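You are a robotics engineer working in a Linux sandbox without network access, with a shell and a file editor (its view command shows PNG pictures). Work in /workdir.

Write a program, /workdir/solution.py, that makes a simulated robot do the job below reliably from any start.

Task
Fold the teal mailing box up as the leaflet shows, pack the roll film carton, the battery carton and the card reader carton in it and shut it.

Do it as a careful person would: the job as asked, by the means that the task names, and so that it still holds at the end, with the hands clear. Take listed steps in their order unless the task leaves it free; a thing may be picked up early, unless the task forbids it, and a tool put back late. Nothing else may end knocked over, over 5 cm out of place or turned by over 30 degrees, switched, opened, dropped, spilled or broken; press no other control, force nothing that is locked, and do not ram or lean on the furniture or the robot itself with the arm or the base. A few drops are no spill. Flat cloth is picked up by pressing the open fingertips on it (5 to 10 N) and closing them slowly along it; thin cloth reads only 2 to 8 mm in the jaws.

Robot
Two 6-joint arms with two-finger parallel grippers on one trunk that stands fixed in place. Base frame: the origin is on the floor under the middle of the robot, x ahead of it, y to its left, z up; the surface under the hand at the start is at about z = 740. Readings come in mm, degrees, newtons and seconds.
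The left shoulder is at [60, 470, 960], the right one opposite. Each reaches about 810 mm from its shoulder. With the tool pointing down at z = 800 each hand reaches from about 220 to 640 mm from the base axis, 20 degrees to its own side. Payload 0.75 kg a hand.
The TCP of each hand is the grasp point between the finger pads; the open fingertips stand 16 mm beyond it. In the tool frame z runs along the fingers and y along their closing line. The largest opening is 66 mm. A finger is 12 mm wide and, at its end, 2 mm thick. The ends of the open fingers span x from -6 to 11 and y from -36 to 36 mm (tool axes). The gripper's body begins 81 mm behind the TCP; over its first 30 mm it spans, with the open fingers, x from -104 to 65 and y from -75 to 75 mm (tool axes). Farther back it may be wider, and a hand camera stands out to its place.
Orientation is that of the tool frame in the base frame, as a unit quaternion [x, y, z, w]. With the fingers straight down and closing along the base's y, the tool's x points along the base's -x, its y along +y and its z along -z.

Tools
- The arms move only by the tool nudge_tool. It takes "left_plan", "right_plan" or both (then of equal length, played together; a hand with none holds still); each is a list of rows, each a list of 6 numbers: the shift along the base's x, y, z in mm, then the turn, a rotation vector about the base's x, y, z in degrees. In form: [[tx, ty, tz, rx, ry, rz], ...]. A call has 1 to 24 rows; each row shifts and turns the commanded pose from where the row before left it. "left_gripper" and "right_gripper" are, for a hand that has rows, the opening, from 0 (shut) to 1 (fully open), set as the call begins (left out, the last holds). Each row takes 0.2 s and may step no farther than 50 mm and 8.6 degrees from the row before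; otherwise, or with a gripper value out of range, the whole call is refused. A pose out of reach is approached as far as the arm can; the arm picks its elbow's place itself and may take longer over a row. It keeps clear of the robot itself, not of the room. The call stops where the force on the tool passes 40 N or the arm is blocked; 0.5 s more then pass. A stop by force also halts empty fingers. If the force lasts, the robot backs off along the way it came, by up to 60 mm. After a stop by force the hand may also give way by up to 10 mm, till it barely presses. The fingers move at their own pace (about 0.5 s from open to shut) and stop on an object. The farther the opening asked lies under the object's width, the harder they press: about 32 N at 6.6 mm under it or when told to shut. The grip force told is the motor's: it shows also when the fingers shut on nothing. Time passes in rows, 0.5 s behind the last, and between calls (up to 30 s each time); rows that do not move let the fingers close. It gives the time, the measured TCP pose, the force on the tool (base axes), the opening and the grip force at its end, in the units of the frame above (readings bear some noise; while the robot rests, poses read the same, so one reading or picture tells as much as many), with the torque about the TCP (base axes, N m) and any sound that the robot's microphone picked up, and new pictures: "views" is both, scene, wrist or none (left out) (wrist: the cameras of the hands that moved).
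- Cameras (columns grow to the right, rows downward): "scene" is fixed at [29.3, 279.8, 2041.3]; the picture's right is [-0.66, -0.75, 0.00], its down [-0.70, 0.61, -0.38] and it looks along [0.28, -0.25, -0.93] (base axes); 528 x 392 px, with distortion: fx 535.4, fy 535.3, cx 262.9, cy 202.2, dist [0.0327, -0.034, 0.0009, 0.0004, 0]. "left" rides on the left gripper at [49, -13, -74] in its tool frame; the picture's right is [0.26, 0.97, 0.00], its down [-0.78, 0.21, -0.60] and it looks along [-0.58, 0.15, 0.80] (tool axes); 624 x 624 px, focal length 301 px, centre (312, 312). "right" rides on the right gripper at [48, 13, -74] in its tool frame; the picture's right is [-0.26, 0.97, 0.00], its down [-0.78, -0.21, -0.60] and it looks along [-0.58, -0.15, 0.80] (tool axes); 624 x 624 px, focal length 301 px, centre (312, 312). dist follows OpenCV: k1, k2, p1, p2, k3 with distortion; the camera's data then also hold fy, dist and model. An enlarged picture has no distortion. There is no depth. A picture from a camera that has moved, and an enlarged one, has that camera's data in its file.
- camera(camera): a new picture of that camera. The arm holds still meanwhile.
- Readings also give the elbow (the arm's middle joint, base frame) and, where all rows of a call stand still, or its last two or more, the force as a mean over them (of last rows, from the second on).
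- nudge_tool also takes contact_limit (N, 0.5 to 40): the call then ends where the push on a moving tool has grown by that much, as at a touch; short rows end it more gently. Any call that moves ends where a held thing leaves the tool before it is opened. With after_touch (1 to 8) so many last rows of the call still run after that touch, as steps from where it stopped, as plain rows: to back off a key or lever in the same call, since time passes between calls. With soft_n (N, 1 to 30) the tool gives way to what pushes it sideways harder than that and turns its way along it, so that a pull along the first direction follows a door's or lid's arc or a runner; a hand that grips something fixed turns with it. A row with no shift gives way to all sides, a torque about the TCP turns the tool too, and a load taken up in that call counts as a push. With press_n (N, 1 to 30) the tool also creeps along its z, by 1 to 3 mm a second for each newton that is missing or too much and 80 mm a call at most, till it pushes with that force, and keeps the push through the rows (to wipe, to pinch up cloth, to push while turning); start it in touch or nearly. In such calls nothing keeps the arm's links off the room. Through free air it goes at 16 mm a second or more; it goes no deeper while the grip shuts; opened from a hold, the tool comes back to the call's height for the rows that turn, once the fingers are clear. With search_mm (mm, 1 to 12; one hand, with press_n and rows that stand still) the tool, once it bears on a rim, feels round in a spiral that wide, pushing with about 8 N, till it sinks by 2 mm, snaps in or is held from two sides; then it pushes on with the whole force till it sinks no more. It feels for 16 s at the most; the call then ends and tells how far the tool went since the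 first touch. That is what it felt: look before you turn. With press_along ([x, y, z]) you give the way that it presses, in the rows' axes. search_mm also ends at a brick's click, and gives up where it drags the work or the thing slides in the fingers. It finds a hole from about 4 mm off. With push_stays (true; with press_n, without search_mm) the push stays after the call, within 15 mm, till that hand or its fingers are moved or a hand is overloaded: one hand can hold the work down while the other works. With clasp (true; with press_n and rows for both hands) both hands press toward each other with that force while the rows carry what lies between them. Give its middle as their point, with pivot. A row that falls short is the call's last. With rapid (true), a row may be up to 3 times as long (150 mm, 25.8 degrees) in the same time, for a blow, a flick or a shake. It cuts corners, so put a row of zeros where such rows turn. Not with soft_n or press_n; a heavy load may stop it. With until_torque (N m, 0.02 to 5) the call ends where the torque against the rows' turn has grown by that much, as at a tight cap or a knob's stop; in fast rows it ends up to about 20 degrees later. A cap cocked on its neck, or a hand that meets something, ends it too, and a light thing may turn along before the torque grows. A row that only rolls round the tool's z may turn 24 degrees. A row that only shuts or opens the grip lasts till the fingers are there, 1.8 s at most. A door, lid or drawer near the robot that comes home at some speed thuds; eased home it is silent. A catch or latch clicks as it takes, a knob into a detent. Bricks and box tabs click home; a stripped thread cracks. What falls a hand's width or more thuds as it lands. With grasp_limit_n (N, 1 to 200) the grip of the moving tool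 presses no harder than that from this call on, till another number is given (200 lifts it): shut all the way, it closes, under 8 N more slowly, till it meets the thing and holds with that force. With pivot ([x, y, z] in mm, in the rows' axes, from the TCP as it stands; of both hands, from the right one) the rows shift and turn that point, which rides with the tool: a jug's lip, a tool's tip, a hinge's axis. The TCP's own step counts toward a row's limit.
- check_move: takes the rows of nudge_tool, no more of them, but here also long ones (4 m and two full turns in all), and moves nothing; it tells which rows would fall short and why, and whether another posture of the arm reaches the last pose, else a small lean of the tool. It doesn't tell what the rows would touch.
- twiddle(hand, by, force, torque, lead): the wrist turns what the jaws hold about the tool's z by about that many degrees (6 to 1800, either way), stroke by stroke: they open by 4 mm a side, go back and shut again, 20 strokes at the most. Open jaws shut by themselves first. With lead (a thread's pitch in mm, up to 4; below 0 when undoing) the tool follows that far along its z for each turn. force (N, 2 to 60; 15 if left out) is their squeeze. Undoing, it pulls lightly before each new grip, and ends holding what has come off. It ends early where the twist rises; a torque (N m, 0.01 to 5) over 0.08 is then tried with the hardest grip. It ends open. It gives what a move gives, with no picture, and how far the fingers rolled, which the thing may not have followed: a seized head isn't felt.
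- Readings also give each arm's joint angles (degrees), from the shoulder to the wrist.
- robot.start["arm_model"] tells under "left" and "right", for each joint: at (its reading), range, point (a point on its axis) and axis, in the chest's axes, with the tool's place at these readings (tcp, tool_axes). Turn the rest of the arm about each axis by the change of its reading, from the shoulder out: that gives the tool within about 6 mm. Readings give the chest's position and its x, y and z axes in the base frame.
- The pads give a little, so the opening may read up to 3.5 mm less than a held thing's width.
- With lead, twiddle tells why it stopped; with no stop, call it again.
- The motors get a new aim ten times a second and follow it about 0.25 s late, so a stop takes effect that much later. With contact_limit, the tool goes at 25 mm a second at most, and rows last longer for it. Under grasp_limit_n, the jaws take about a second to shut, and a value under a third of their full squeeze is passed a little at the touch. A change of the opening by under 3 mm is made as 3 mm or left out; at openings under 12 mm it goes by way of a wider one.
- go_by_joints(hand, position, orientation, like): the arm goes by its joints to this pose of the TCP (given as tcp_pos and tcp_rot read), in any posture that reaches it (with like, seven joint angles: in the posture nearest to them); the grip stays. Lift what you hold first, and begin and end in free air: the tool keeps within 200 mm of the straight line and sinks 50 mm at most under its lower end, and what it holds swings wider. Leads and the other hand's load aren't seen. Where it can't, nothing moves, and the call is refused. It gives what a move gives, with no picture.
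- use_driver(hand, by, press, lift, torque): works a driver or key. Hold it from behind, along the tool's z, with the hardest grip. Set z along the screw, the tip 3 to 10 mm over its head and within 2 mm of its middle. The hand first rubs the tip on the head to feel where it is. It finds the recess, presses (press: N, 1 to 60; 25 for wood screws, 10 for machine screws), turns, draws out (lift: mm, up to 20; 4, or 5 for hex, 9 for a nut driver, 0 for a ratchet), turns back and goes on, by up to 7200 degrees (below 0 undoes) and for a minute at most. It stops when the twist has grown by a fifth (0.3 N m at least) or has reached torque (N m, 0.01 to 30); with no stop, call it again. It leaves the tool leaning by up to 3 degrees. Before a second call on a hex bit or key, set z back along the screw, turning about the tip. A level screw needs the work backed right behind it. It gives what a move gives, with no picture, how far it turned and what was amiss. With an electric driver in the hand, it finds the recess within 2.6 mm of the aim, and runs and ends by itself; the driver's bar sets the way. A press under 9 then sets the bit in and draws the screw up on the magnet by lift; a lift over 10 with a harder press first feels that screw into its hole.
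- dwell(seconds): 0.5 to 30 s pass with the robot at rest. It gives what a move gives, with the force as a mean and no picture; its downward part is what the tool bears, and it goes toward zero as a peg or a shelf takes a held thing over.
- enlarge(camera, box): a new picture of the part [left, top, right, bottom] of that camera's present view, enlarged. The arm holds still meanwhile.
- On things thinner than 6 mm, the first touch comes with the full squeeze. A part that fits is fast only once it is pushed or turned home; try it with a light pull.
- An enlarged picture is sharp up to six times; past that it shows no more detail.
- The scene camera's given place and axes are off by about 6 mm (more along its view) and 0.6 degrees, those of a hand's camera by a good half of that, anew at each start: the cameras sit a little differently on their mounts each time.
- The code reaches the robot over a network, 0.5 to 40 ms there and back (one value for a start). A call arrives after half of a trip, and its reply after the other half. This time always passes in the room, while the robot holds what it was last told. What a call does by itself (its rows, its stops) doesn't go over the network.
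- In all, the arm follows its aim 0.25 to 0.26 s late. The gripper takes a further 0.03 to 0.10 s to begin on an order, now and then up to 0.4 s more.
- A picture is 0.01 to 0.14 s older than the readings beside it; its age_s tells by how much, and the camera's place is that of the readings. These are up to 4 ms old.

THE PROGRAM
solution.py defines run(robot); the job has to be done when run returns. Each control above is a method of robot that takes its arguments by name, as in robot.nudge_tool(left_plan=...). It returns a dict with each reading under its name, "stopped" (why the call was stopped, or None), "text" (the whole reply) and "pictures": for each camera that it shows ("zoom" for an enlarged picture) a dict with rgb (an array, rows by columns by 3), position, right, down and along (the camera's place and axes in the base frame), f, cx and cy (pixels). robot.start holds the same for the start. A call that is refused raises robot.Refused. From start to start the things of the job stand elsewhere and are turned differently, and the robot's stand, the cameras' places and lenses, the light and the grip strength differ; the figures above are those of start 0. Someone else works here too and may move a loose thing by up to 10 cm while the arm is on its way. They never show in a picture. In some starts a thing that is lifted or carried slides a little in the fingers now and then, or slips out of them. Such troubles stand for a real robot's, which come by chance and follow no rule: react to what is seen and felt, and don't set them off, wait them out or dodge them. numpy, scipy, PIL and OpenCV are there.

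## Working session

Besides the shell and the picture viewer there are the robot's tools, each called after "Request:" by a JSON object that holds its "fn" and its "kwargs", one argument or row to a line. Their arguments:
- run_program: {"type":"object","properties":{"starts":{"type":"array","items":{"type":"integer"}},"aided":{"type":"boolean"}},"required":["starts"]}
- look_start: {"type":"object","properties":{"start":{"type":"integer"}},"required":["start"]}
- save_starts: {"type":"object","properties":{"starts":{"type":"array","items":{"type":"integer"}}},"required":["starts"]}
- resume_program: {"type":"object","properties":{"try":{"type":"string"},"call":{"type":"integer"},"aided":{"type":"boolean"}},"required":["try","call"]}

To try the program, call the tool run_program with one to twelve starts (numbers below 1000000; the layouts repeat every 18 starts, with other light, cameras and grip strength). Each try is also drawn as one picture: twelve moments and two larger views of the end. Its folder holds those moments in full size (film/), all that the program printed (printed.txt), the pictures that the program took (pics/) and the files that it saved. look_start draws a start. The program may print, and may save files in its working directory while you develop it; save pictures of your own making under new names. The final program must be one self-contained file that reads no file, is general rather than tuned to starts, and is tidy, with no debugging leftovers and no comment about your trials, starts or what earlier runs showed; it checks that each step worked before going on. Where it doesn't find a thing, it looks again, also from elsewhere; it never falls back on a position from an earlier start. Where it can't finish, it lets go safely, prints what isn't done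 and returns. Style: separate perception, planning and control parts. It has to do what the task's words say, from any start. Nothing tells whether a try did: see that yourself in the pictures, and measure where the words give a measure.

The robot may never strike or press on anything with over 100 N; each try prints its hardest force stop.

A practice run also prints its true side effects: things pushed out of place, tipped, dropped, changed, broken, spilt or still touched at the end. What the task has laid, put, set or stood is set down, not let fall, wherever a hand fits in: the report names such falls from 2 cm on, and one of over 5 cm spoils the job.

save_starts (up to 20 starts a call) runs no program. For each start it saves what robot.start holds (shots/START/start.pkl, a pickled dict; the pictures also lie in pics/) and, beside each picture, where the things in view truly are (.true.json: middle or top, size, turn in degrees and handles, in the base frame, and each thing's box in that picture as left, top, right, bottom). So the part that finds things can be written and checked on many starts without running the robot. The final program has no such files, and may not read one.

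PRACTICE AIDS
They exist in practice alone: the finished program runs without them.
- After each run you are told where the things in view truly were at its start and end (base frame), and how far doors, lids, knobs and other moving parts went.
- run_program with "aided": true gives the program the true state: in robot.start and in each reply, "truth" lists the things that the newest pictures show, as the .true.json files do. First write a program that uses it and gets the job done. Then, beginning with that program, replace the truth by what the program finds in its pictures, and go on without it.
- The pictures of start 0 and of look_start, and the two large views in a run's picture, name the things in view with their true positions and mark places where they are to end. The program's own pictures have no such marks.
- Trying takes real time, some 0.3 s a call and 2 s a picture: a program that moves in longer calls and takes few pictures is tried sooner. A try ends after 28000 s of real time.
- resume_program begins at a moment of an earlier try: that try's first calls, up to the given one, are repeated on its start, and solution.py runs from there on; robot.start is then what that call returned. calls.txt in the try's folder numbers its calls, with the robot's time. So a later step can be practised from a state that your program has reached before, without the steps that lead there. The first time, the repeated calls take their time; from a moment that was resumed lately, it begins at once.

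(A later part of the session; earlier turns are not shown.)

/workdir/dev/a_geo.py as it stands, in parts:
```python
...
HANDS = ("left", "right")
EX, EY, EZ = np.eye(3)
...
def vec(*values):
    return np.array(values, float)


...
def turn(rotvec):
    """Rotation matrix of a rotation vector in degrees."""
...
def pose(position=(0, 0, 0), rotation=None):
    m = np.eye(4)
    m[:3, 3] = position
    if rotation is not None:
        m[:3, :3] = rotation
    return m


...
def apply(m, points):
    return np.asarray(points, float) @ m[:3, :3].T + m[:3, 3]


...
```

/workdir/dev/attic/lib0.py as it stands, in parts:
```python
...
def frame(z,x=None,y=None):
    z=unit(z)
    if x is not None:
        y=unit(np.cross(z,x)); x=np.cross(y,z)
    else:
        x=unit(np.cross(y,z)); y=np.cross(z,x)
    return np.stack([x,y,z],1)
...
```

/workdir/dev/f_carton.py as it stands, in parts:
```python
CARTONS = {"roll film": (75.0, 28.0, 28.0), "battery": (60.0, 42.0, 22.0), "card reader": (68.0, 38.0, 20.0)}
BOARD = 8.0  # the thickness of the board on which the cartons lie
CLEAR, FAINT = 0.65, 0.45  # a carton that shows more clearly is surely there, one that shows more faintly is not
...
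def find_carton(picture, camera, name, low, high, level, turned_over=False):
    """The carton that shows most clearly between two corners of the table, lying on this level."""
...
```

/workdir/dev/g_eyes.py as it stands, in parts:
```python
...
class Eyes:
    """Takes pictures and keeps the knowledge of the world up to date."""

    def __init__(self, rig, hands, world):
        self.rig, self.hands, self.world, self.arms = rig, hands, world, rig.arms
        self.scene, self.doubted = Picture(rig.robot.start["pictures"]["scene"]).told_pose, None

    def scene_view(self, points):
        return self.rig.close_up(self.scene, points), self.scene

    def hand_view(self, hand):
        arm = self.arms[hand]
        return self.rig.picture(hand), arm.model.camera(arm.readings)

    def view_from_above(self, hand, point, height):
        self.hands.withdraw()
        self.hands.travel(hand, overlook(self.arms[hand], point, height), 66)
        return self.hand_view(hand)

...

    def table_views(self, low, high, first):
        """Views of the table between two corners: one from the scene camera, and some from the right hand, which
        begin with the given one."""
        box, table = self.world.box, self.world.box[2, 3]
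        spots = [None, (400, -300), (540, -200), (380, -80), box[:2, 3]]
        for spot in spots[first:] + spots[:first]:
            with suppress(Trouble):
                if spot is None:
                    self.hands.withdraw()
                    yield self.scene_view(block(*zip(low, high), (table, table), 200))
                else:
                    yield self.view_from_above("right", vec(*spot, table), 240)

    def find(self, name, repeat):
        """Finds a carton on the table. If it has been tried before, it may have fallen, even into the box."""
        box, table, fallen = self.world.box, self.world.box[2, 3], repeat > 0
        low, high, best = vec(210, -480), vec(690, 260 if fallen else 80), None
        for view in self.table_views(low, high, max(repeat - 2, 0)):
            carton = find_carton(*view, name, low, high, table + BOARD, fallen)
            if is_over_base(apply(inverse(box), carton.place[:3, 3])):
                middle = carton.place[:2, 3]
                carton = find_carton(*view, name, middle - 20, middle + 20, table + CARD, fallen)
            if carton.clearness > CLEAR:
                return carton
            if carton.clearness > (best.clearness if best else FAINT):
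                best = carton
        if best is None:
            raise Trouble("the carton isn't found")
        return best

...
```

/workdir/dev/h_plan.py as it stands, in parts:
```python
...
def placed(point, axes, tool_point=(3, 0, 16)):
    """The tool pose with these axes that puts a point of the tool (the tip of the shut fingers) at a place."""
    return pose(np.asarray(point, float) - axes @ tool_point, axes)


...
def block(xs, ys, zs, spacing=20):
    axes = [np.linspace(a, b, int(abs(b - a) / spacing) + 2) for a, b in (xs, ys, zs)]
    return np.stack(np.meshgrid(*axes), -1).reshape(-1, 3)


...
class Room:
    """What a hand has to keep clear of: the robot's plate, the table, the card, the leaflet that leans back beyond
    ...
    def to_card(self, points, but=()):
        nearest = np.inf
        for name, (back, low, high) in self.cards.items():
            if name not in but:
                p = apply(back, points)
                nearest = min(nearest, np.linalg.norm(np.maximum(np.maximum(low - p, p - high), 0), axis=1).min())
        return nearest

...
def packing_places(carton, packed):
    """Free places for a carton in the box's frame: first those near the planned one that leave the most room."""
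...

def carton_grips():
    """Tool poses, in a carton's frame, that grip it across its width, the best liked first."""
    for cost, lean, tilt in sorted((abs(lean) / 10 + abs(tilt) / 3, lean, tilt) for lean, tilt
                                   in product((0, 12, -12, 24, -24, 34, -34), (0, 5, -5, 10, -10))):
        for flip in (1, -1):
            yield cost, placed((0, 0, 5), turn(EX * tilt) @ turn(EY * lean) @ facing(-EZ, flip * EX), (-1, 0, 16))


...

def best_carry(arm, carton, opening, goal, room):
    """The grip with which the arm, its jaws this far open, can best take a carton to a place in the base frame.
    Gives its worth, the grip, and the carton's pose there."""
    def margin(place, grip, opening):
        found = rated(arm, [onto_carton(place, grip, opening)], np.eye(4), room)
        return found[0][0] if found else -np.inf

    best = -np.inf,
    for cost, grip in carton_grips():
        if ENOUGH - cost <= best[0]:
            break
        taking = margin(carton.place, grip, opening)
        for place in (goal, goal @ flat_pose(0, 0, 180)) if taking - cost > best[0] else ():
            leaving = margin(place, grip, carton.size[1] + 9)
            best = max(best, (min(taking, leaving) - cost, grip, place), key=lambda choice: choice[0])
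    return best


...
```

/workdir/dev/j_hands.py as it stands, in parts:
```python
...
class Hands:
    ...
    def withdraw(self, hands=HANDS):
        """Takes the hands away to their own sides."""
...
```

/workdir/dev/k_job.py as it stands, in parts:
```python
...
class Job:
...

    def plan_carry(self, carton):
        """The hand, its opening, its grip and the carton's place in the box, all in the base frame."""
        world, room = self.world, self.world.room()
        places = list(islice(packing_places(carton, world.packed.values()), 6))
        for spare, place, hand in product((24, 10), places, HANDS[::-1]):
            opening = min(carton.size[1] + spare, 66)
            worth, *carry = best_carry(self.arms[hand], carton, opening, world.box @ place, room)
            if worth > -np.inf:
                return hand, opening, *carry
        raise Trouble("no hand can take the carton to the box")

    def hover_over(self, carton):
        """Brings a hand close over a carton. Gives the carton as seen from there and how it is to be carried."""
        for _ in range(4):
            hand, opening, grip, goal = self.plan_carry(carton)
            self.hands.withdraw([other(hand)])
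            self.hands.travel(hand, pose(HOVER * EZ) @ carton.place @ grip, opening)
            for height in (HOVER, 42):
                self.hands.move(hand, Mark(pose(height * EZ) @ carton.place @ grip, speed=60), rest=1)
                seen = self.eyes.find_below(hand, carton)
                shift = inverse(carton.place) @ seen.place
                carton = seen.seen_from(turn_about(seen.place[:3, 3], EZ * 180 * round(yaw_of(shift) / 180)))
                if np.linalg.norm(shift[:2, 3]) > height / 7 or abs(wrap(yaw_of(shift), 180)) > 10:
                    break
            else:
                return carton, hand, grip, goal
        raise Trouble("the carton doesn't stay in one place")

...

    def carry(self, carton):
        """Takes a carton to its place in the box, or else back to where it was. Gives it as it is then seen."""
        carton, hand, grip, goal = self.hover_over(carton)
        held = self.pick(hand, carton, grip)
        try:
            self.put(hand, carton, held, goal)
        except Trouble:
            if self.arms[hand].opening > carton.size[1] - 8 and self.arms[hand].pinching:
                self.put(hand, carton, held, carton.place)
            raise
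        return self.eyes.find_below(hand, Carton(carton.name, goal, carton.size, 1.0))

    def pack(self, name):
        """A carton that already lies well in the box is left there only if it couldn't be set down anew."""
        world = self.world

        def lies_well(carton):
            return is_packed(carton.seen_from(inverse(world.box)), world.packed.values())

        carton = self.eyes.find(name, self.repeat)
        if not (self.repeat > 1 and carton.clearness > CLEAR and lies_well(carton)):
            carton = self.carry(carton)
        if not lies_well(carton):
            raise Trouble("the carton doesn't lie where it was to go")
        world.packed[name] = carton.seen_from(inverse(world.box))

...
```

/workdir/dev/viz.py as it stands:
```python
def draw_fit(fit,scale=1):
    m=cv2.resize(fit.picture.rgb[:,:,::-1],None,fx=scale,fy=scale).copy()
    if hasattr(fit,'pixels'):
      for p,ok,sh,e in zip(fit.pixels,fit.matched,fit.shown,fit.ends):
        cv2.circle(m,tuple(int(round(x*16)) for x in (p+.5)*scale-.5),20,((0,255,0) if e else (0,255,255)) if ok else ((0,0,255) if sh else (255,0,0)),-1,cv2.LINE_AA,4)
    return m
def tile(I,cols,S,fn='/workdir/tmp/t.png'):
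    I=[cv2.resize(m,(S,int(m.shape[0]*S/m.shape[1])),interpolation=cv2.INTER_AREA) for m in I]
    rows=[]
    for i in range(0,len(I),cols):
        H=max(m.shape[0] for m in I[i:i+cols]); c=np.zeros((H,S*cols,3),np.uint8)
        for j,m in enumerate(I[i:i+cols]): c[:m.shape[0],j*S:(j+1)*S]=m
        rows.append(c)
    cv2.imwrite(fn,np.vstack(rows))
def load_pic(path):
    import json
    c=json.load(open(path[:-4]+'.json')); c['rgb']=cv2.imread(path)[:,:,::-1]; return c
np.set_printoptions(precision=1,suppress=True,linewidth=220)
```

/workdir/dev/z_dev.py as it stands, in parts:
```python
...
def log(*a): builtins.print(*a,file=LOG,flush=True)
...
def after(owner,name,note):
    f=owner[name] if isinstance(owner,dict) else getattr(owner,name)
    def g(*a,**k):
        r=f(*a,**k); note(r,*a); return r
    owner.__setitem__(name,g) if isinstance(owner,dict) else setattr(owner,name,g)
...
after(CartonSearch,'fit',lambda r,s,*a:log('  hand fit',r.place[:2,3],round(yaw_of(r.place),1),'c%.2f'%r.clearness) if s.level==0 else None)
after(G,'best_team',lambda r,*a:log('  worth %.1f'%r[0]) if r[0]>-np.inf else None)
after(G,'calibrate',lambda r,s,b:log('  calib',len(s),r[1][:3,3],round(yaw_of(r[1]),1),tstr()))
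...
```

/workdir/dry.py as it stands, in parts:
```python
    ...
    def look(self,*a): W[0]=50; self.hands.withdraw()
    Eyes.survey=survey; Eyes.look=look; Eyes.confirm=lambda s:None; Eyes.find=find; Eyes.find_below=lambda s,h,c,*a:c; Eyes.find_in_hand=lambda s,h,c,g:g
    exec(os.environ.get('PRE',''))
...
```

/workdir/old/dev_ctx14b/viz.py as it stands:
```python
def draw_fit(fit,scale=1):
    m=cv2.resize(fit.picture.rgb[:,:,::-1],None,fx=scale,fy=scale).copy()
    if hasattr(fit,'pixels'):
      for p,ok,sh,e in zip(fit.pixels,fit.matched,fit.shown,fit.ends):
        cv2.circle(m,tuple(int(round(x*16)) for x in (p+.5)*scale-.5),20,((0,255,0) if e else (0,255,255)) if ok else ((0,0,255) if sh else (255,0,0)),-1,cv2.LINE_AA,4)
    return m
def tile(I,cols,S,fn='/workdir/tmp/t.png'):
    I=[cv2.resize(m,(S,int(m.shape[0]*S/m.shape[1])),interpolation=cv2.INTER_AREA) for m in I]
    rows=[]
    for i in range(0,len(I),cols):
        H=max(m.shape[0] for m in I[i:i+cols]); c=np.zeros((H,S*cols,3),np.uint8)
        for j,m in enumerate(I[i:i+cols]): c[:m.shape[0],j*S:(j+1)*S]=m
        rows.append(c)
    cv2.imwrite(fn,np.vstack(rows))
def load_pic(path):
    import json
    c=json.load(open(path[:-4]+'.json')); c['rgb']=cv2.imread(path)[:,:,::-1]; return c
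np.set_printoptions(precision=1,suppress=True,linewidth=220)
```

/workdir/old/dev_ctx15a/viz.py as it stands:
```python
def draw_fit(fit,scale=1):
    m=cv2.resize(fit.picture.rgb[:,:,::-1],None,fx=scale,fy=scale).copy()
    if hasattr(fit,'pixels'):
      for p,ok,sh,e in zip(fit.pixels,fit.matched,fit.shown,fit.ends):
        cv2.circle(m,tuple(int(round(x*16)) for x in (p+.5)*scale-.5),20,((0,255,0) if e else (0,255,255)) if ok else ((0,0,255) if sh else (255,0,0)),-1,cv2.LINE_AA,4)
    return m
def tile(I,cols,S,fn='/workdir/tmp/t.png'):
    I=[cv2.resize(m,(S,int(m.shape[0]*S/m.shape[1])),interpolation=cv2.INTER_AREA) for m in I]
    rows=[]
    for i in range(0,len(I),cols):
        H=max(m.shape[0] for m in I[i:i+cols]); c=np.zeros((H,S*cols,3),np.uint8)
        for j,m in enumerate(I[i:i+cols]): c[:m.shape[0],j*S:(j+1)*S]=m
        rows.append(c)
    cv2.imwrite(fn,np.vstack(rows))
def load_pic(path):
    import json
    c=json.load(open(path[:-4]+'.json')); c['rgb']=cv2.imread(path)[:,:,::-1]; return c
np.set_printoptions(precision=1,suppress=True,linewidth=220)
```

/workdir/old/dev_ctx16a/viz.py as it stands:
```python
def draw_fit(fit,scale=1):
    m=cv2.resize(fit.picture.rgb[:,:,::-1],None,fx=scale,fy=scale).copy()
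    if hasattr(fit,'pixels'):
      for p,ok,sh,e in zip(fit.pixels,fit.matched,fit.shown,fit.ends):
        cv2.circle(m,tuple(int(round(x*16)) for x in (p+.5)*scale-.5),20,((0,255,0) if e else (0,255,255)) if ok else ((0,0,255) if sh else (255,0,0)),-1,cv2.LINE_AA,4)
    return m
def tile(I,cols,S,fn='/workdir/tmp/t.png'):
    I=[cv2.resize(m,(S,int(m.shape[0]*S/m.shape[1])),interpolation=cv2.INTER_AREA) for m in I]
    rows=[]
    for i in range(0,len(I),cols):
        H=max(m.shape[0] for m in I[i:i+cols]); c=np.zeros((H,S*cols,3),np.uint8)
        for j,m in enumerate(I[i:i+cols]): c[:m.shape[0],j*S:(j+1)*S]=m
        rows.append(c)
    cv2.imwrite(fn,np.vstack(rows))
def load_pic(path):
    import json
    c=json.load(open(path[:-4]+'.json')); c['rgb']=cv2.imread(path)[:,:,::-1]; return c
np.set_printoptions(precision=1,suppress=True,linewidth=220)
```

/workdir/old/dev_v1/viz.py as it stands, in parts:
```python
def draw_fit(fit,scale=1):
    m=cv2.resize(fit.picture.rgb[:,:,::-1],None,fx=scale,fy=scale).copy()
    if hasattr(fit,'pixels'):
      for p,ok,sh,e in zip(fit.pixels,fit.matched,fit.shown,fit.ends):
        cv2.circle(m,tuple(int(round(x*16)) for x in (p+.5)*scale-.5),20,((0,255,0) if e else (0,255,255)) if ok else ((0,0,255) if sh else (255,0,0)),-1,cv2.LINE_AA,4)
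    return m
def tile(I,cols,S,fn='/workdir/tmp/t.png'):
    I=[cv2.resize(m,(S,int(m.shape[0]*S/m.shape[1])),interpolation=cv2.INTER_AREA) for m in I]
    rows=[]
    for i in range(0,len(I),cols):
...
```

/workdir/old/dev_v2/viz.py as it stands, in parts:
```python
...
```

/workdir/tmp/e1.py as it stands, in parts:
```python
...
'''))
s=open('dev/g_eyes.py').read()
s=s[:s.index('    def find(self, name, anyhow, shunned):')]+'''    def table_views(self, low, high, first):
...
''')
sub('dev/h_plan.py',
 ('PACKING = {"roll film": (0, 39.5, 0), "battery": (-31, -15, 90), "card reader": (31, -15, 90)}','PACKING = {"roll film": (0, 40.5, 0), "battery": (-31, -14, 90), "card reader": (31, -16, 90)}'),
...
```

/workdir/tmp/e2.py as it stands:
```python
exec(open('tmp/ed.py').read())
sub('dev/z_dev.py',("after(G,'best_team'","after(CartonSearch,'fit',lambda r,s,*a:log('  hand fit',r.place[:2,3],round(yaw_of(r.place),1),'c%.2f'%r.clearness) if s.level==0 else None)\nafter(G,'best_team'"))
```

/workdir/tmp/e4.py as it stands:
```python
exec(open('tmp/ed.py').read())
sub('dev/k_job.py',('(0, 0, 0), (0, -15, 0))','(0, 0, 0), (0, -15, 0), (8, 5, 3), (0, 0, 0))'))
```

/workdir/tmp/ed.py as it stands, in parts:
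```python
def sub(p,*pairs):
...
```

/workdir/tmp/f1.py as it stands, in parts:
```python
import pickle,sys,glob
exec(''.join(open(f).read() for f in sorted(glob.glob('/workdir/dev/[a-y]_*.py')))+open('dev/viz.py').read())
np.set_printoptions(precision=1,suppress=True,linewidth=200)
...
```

```bash
cd /workdir; ls runs/076_start48/pics | tail -8; ls runs/076_start48/film; cat > tmp/chk.py <<'EOF'
import sys,glob,re
import cv2,numpy as np
exec(open('dev/viz.py').read())
run=sys.argv[1]; A=[];B=[]
for d in sorted(glob.glob(f'runs/{run}_start*'),key=lambda d:int(d.split('start')[1])):
    P=sorted(glob.glob(d+'/pics/*.png'),key=lambda p:int(re.search(r'/(\d+)_',p.split('pics')[1]).group(1)))
    for L,kind in((A,('right','left')),(B,('zoom',))):
        m=cv2.imread([p for p in P if p[:-4].split('_')[-1] in kind][-1]); cv2.putText(m,d.split('start')[1],(8,40),0,1.3,(0,0,255),3); L.append(m[:430] if L is A else m)
tile(A,4,400,'tmp/t.png'); tile(B,4,400,'tmp/t2.png')
EOF
python3 tmp/chk.py 076
```

```text
637_zoom.json
637_zoom.png
652_zoom.json
652_zoom.png
655_zoom.json
655_zoom.png
664_zoom.json
664_zoom.png
00_0s.png
01_33s.png
02_90s.png
03_134s.png
04_196s.png
05_335s.png
06_461s.png
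07_716s.png
08_839s.png
09_988s.png
10_1217s.png
11_1360s.png
```

View /workdir/tmp/t.png

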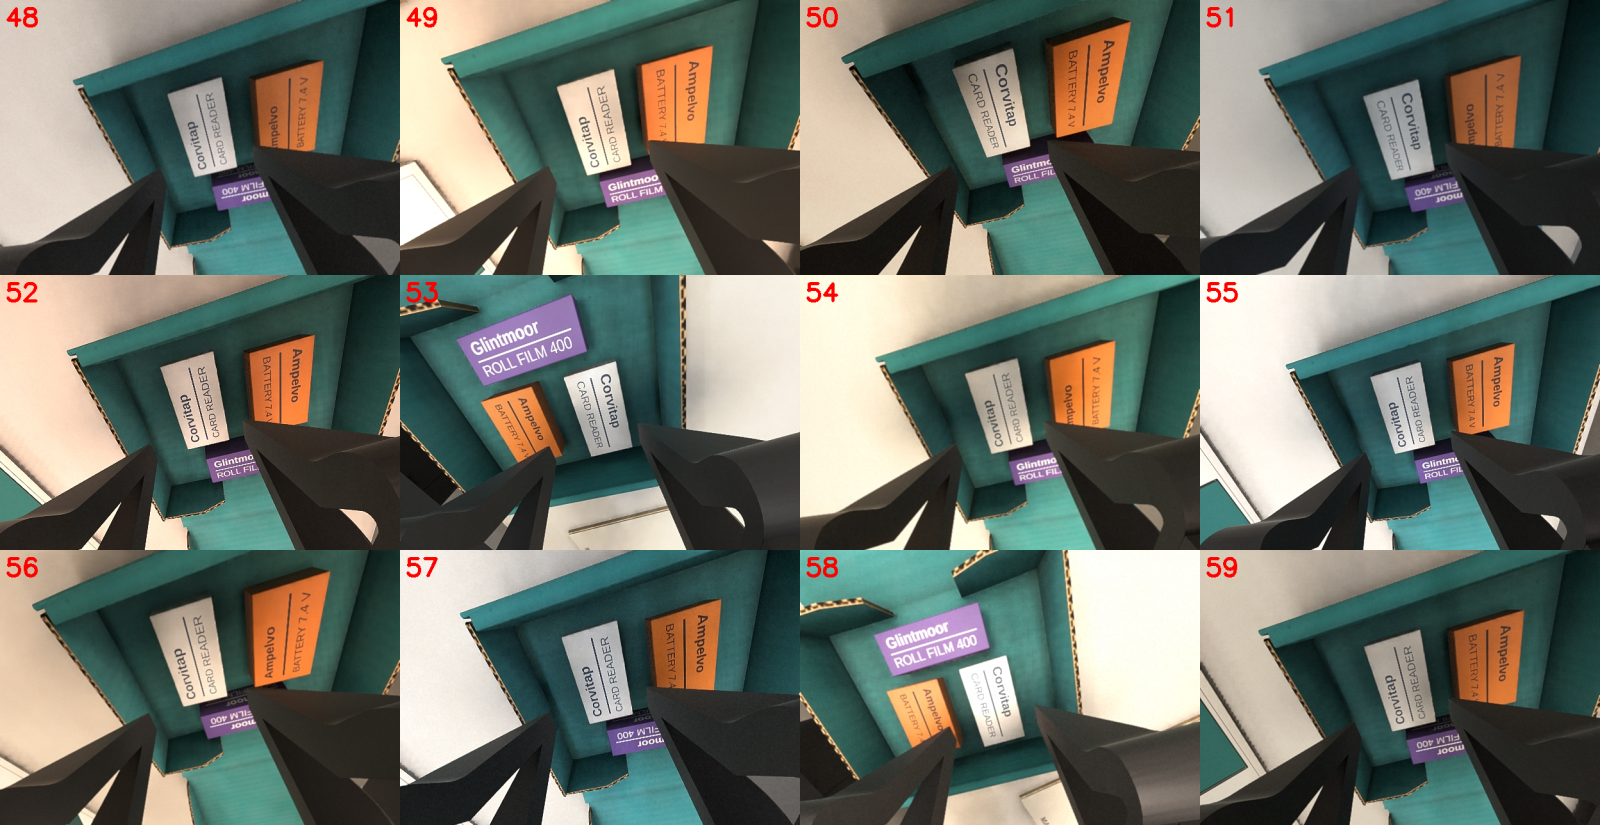

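View /workdir/tmp/t2.png

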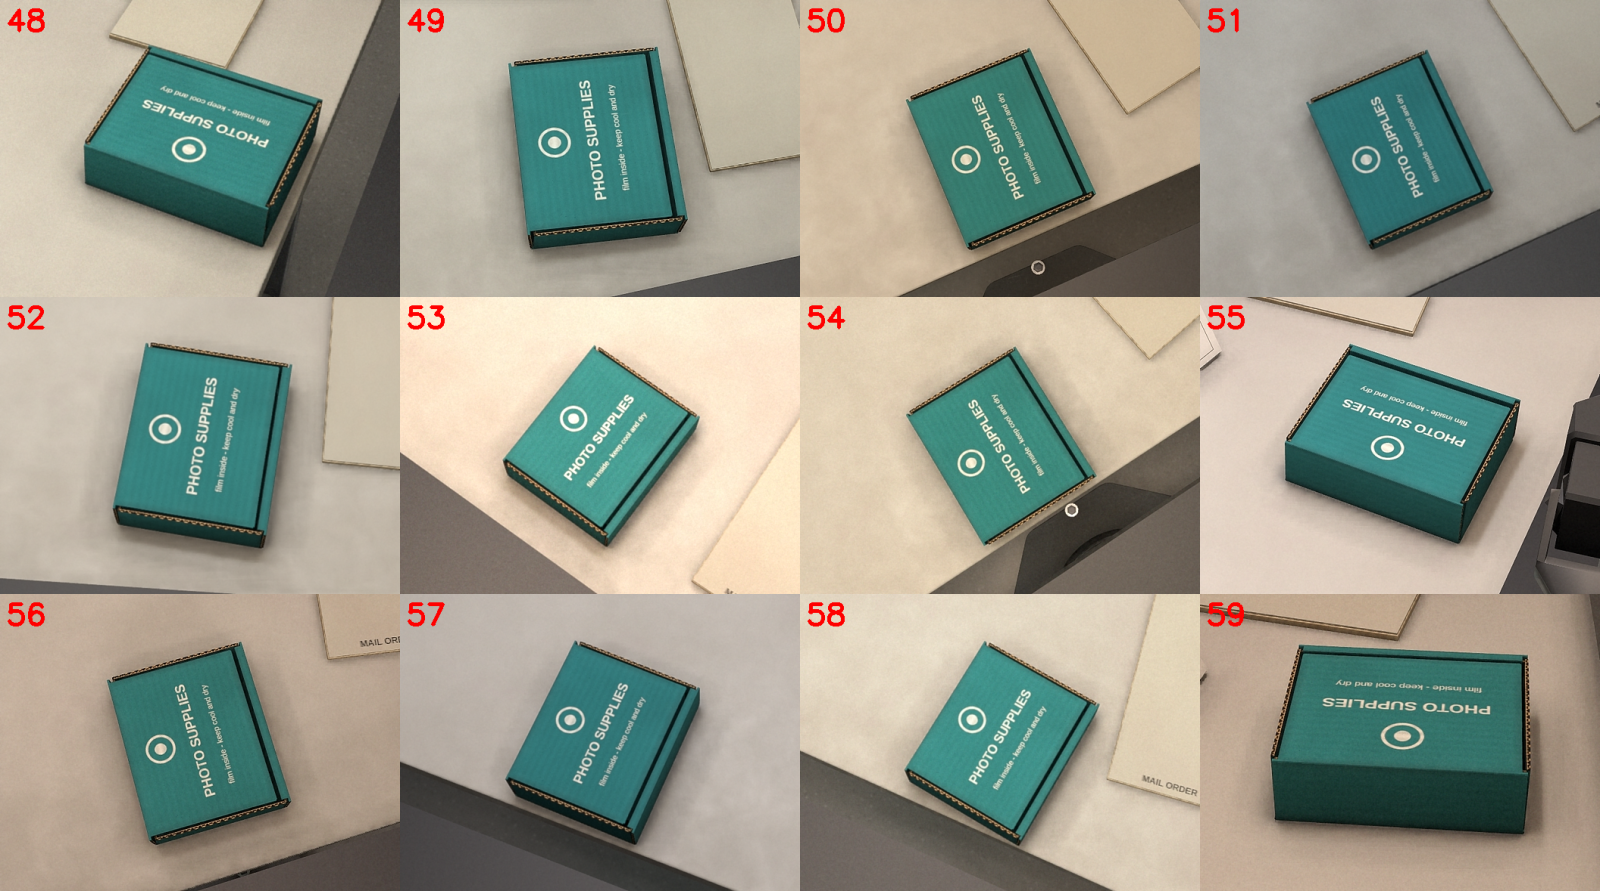

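```bash
cd /workdir; ls runs/076_start59/pics | grep png | tail -26 | tr '\n' ' '; echo; ls runs/076_start54/pics | grep png | tail -18 | tr '\n' ' '; echo; grep -n -i "stop" runs/076_start59/calls.txt runs/076_start54/calls.txt | cut -c1-220 | head; sed -n 1,3p runs/076_start59/calls.txt | cut -c1-200
```

```text
581_right.png 586_zoom.png 588_zoom.png 594_zoom.png 595_zoom.png 599_right.png 601_right.png 610_right.png 615_right.png 617_zoom.png 618_zoom.png 621_right.png 623_right.png 632_right.png 637_right.png 639_zoom.png 640_zoom.png 644_right.png 646_right.png 656_right.png 661_right.png 663_zoom.png 665_zoom.png 681_zoom.png 684_zoom.png 692_zoom.png 
541_right.png 550_right.png 555_right.png 557_zoom.png 558_zoom.png 562_right.png 564_right.png 581_zoom.png 582_zoom.png 586_right.png 588_right.png 597_right.png 602_right.png 604_zoom.png 607_zoom.png 622_zoom.png 624_zoom.png 631_zoom.png 
1 3.4 s go_by_joints
2 4.7 s go_by_joints
3 4.7 s camera
```

```bash
cd /workdir && ls runs/076_start59/pics | grep png | tail -32 | head -7 | tr '\n' ' '; python3 - <<'EOF'
import cv2,numpy as np,glob
exec(open('dev/viz.py').read())
P=sorted(glob.glob('runs/076_start59/pics/*.png')); i=P.index('runs/076_start59/pics/581_right.png')
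F=P[i-2:i+1]+[f'runs/076_start59/pics/{k}.png' for k in('595_zoom',)]+[f'runs/076_start54/pics/{k}.png' for k in('564_right','582_zoom','586_right','597_right')]
I=[]
for f in F:
    m=cv2.imread(f); cv2.putText(m,f[14:16]+' '+f.split('/')[-1],(8,30),0,0.9,(0,0,255),2); I.append(m)
tile(I,4,390)
EOF
```

```text
560_zoom.png 570_zoom.png 571_zoom.png 574_right.png 576_right.png 579_right.png 581_right.png 
```

View /workdir/tmp/t.png

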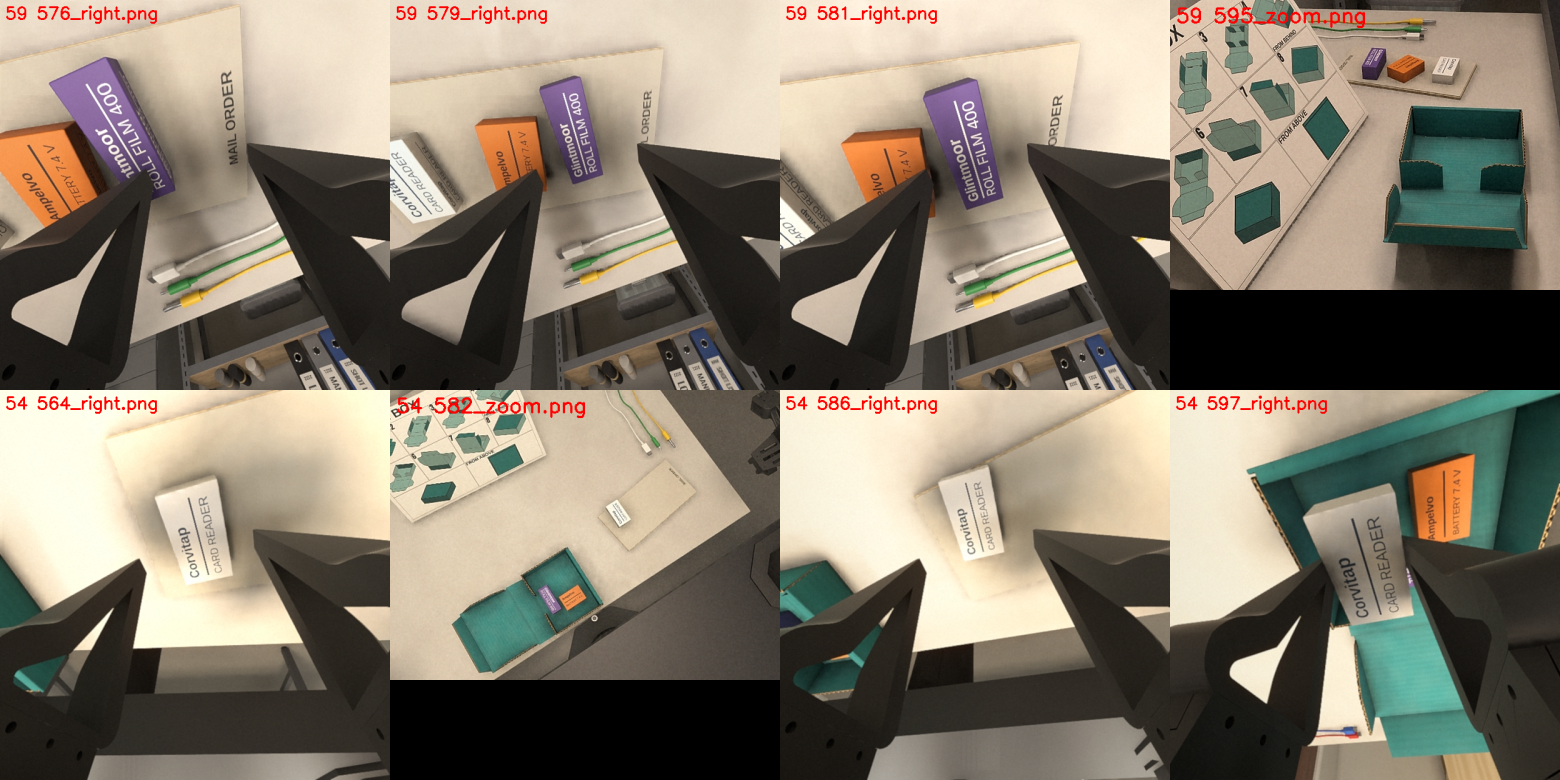

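```bash
cd /workdir && sed -n '/^def block/,/^def hand_points/p' dev/h_plan.py; cat tmp/xdrop.py; cat > tmp/e5.py <<'EOF'
exec(open('tmp/ed.py').read())
sub('dev/h_plan.py',
('''def carton_grips():
    """Tool poses, in a carton's frame, that grip it across its width, the best liked first."""''',
'''def finger_room(carton, others):
    """Where along a carton the fingertips find a gap between it and the others, and how wide that gap is."""
    around = Room(pose(-1000 * EZ), {}, cartons=others)

    def gap_at(along):
        flanks = block((along - 7, along + 7), vec(-0.5, 0.5) * carton.size[1], (5, 5), 7)
        return around.to_card(apply(carton.place, flanks))

    along = max((0, 8, -8, 16, -16), key=lambda along: min(gap_at(along), 12))
    return along, gap_at(along)


def carton_grips(along):
    """Tool poses, in a carton's frame, that grip it across its width, the best liked first."""'''),
('yield cost, placed((0, 0, 5), turn(EX * tilt)','yield cost, placed((along, 0, 5), turn(EX * tilt)'),
('def best_carry(arm, carton, opening, goal, room):','def best_carry(arm, carton, along, opening, goal, room):'),
('for cost, grip in carton_grips():','for cost, grip in carton_grips(along):'))
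sub('dev/g_eyes.py',
('''    def table_views(self, low, high, first):
        """Views of the table between two corners: one from the scene camera, and some from the right hand, which
        begin with the given one."""
        box, table = self.world.box, self.world.box[2, 3]
        spots = [None, (400, -300), (540, -200), (380, -80), box[:2, 3]]
        for spot in spots[first:] + spots[:first]:
            with suppress(Trouble):
                if spot is None:
                    self.hands.withdraw()
                    yield self.scene_view(block(*zip(low, high), (table, table), 200))
                else:
                    yield self.view_from_above("right", vec(*spot, table), 240)
''','''    def table_view(self, low, high, spot=None):
        """The table between two corners as the scene camera sees it, or the right hand from above a spot."""
        table = self.world.box[2, 3]
        if spot is not None:
            return self.view_from_above("right", vec(*spot, table), 240)
        self.hands.withdraw()
        return self.scene_view(block(*zip(low, high), (table, table), 200))

    def glance(self, names):
        """Those of these cartons that the scene camera shows clearly."""
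        view = self.table_view(*self.BESIDE)
        cartons = [find_carton(*view, name, *self.BESIDE, self.world.box[2, 3] + BOARD) for name in names]
        return [carton for carton in cartons if carton.clearness > CLEAR]
'''),
('''        low, high, best = vec(210, -480), vec(690, 260 if fallen else 80), None
        for view in self.table_views(low, high, max(repeat - 2, 0)):
            carton = find_carton(*view, name, low, high, table + BOARD, fallen)
''','''        region, best, first = self.AROUND if fallen else self.BESIDE, None, max(repeat - 2, 0)
        spots = [None, (400, -300), (540, -200), (380, -80), box[:2, 3]]
        for spot in spots[first:] + spots[:first]:
            try:
                view = self.table_view(*region, spot)
            except Trouble:
                continue
            carton = find_carton(*view, name, *region, table + BOARD, fallen)
'''),
('''    """Takes pictures and keeps the knowledge of the world up to date."""
''','''    """Takes pictures and keeps the knowledge of the world up to date."""

    # The corners of the table within reach on the robot's right, and of that together with the box's place:
    BESIDE, AROUND = (vec(210, -480), vec(690, 80)), (vec(210, -480), vec(690, 260))
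'''))
sub('dev/k_job.py',
('''    def plan_carry(self, carton):
        """The hand, its opening, its grip and the carton's place in the box, all in the base frame."""
        world, room = self.world, self.world.room()
        places = list(islice(packing_places(carton, world.packed.values()), 6))
        for spare, place, hand in product((24, 10), places, HANDS[::-1]):
            opening = min(carton.size[1] + spare, 66)
            worth, *carry = best_carry(self.arms[hand], carton, opening, world.box @ place, room)
''','''    def plan_carry(self, carton, others):
        """The hand, its opening, its grip and the carton's place in the box, in the base frame. The jaws open only
        so far that their tips come down midway between the carton and the others."""
        world, room = self.world, self.world.room()
        places = list(islice(packing_places(carton, world.packed.values()), 6))
        along, gap = finger_room(carton, others)
        for spare, place, hand in product((24, 10), places, HANDS[::-1]):
            opening = min(round(carton.size[1] + np.clip(gap - 2, 7, spare)), 66)
            worth, *carry = best_carry(self.arms[hand], carton, along, opening, world.box @ place, room)
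'''),
('def hover_over(self, carton):','def hover_over(self, carton, others):'),
('self.plan_carry(carton)','self.plan_carry(carton, others)'),
('def carry(self, carton):','def carry(self, carton, others):'),
('self.hover_over(carton)','self.hover_over(carton, others)'),
('''        carton = self.eyes.find(name, self.repeat)
''','''        others = self.eyes.glance(set(CARTONS).difference(world.packed, [name]))
        carton = self.eyes.find(name, self.repeat)
'''),
('carton = self.carry(carton)','carton = self.carry(carton, others)'))
sub('dry.py',('Eyes.find=find;','Eyes.find=find; Eyes.glance=lambda s,N:[find(s,n) for n in N];'))
sub('dev/z_dev.py',("after(G,'best_team'","after(G,'finger_room',lambda r,*a:log('  room',r[0],round(min(r[1],99),1)))\nafter(G,'best_team'"))
EOF
python3 tmp/e5.py; grep -n "\bgap\b" dev/k_job.py; cat mk.sh
```

```text
def block(xs, ys, zs, spacing=20):
    axes = [np.linspace(a, b, int(abs(b - a) / spacing) + 2) for a, b in (xs, ys, zs)]
    return np.stack(np.meshgrid(*axes), -1).reshape(-1, 3)


BODY = np.concatenate([block((-22, 20), (-76, 76), (-74, -100)), block((-110, -40), (-26, 26), (-90, -140)),
                       block((20, 63), (-25, 25), (-71, -90)), block((-25, 25), (-30, 30), (-110, -220))])


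def hand_points(tool, opening):

SHARE={'roll film':0.5,'battery':0.72,'card reader':1.0}
_put=Job.put
def put(self,hand,carton,held,place):
    if carton.name in SHARE:
        arm=self.arms[hand]; path=route(arm,pose(HOVER*EZ)@place@held,round(arm.opening),self.world.room(),None,lowest=95)
        self.rig.play({hand:path[:max(1,round(len(path)*SHARE.pop(carton.name)))]},carrying=True)
        self.rig.play({},{hand:66},rest=3); self.rig.play({},{hand:0},rest=3)
        raise Trouble('test drop')
    _put(self,hand,carton,held,place)
Job.put=put
STOP=lambda job,what: what=="shutting the lid"
311:        along, gap = finger_room(carton, others)
313:            opening = min(round(carton.size[1] + np.clip(gap - 2, 7, spare)), 66)
#!/bin/bash
# usage: mk.sh [extra.py|-] [checkpoint.pkl]   (dev build)
cd /workdir/dev; cat [a-y]_*.py viz.py z_dev.py > ../solution.py
if [ -n "$1" ] && [ "$1" != - ]; then cat "$1" >> ../solution.py; fi
if [ -n "$2" ]; then echo "BLOB='$(base64 -w0 /workdir/runs/$2)'" >> ../solution.py; fi
python3 -m py_compile ../solution.py
```

```bash
cd /workdir && md5sum solution.py old/final_v2.py && ls && ls dev && wc -l dev/*.py solution.py
```

```text
11e8909e91d84b81da50b3b137891c85  solution.py
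11e8909e91d84b81da50b3b137891c85  old/final_v2.py
__pycache__
cl.sh
dev
dry.py
final.sh
lev.sh
lg.sh
mk.sh
old
pics
runs
shots
solution.py
start0
tile.py
tmp
a_geo.py
attic
b_kin.py
c_model.py
d_see.py
e_find.py
f_carton.py
g_eyes.py
h_plan.py
i_rig.py
j_hands.py
k_job.py
off.py
viz.py
z_dev.py
   103 dev/a_geo.py
    70 dev/b_kin.py
   105 dev/c_model.py
   216 dev/d_see.py
   132 dev/e_find.py
   126 dev/f_carton.py
   182 dev/g_eyes.py
   800 dev/h_plan.py
   213 dev/i_rig.py
   128 dev/j_hands.py
   468 dev/k_job.py
     9 dev/off.py
    18 dev/viz.py
    86 dev/z_dev.py
  2519 solution.py
  5175 total
```

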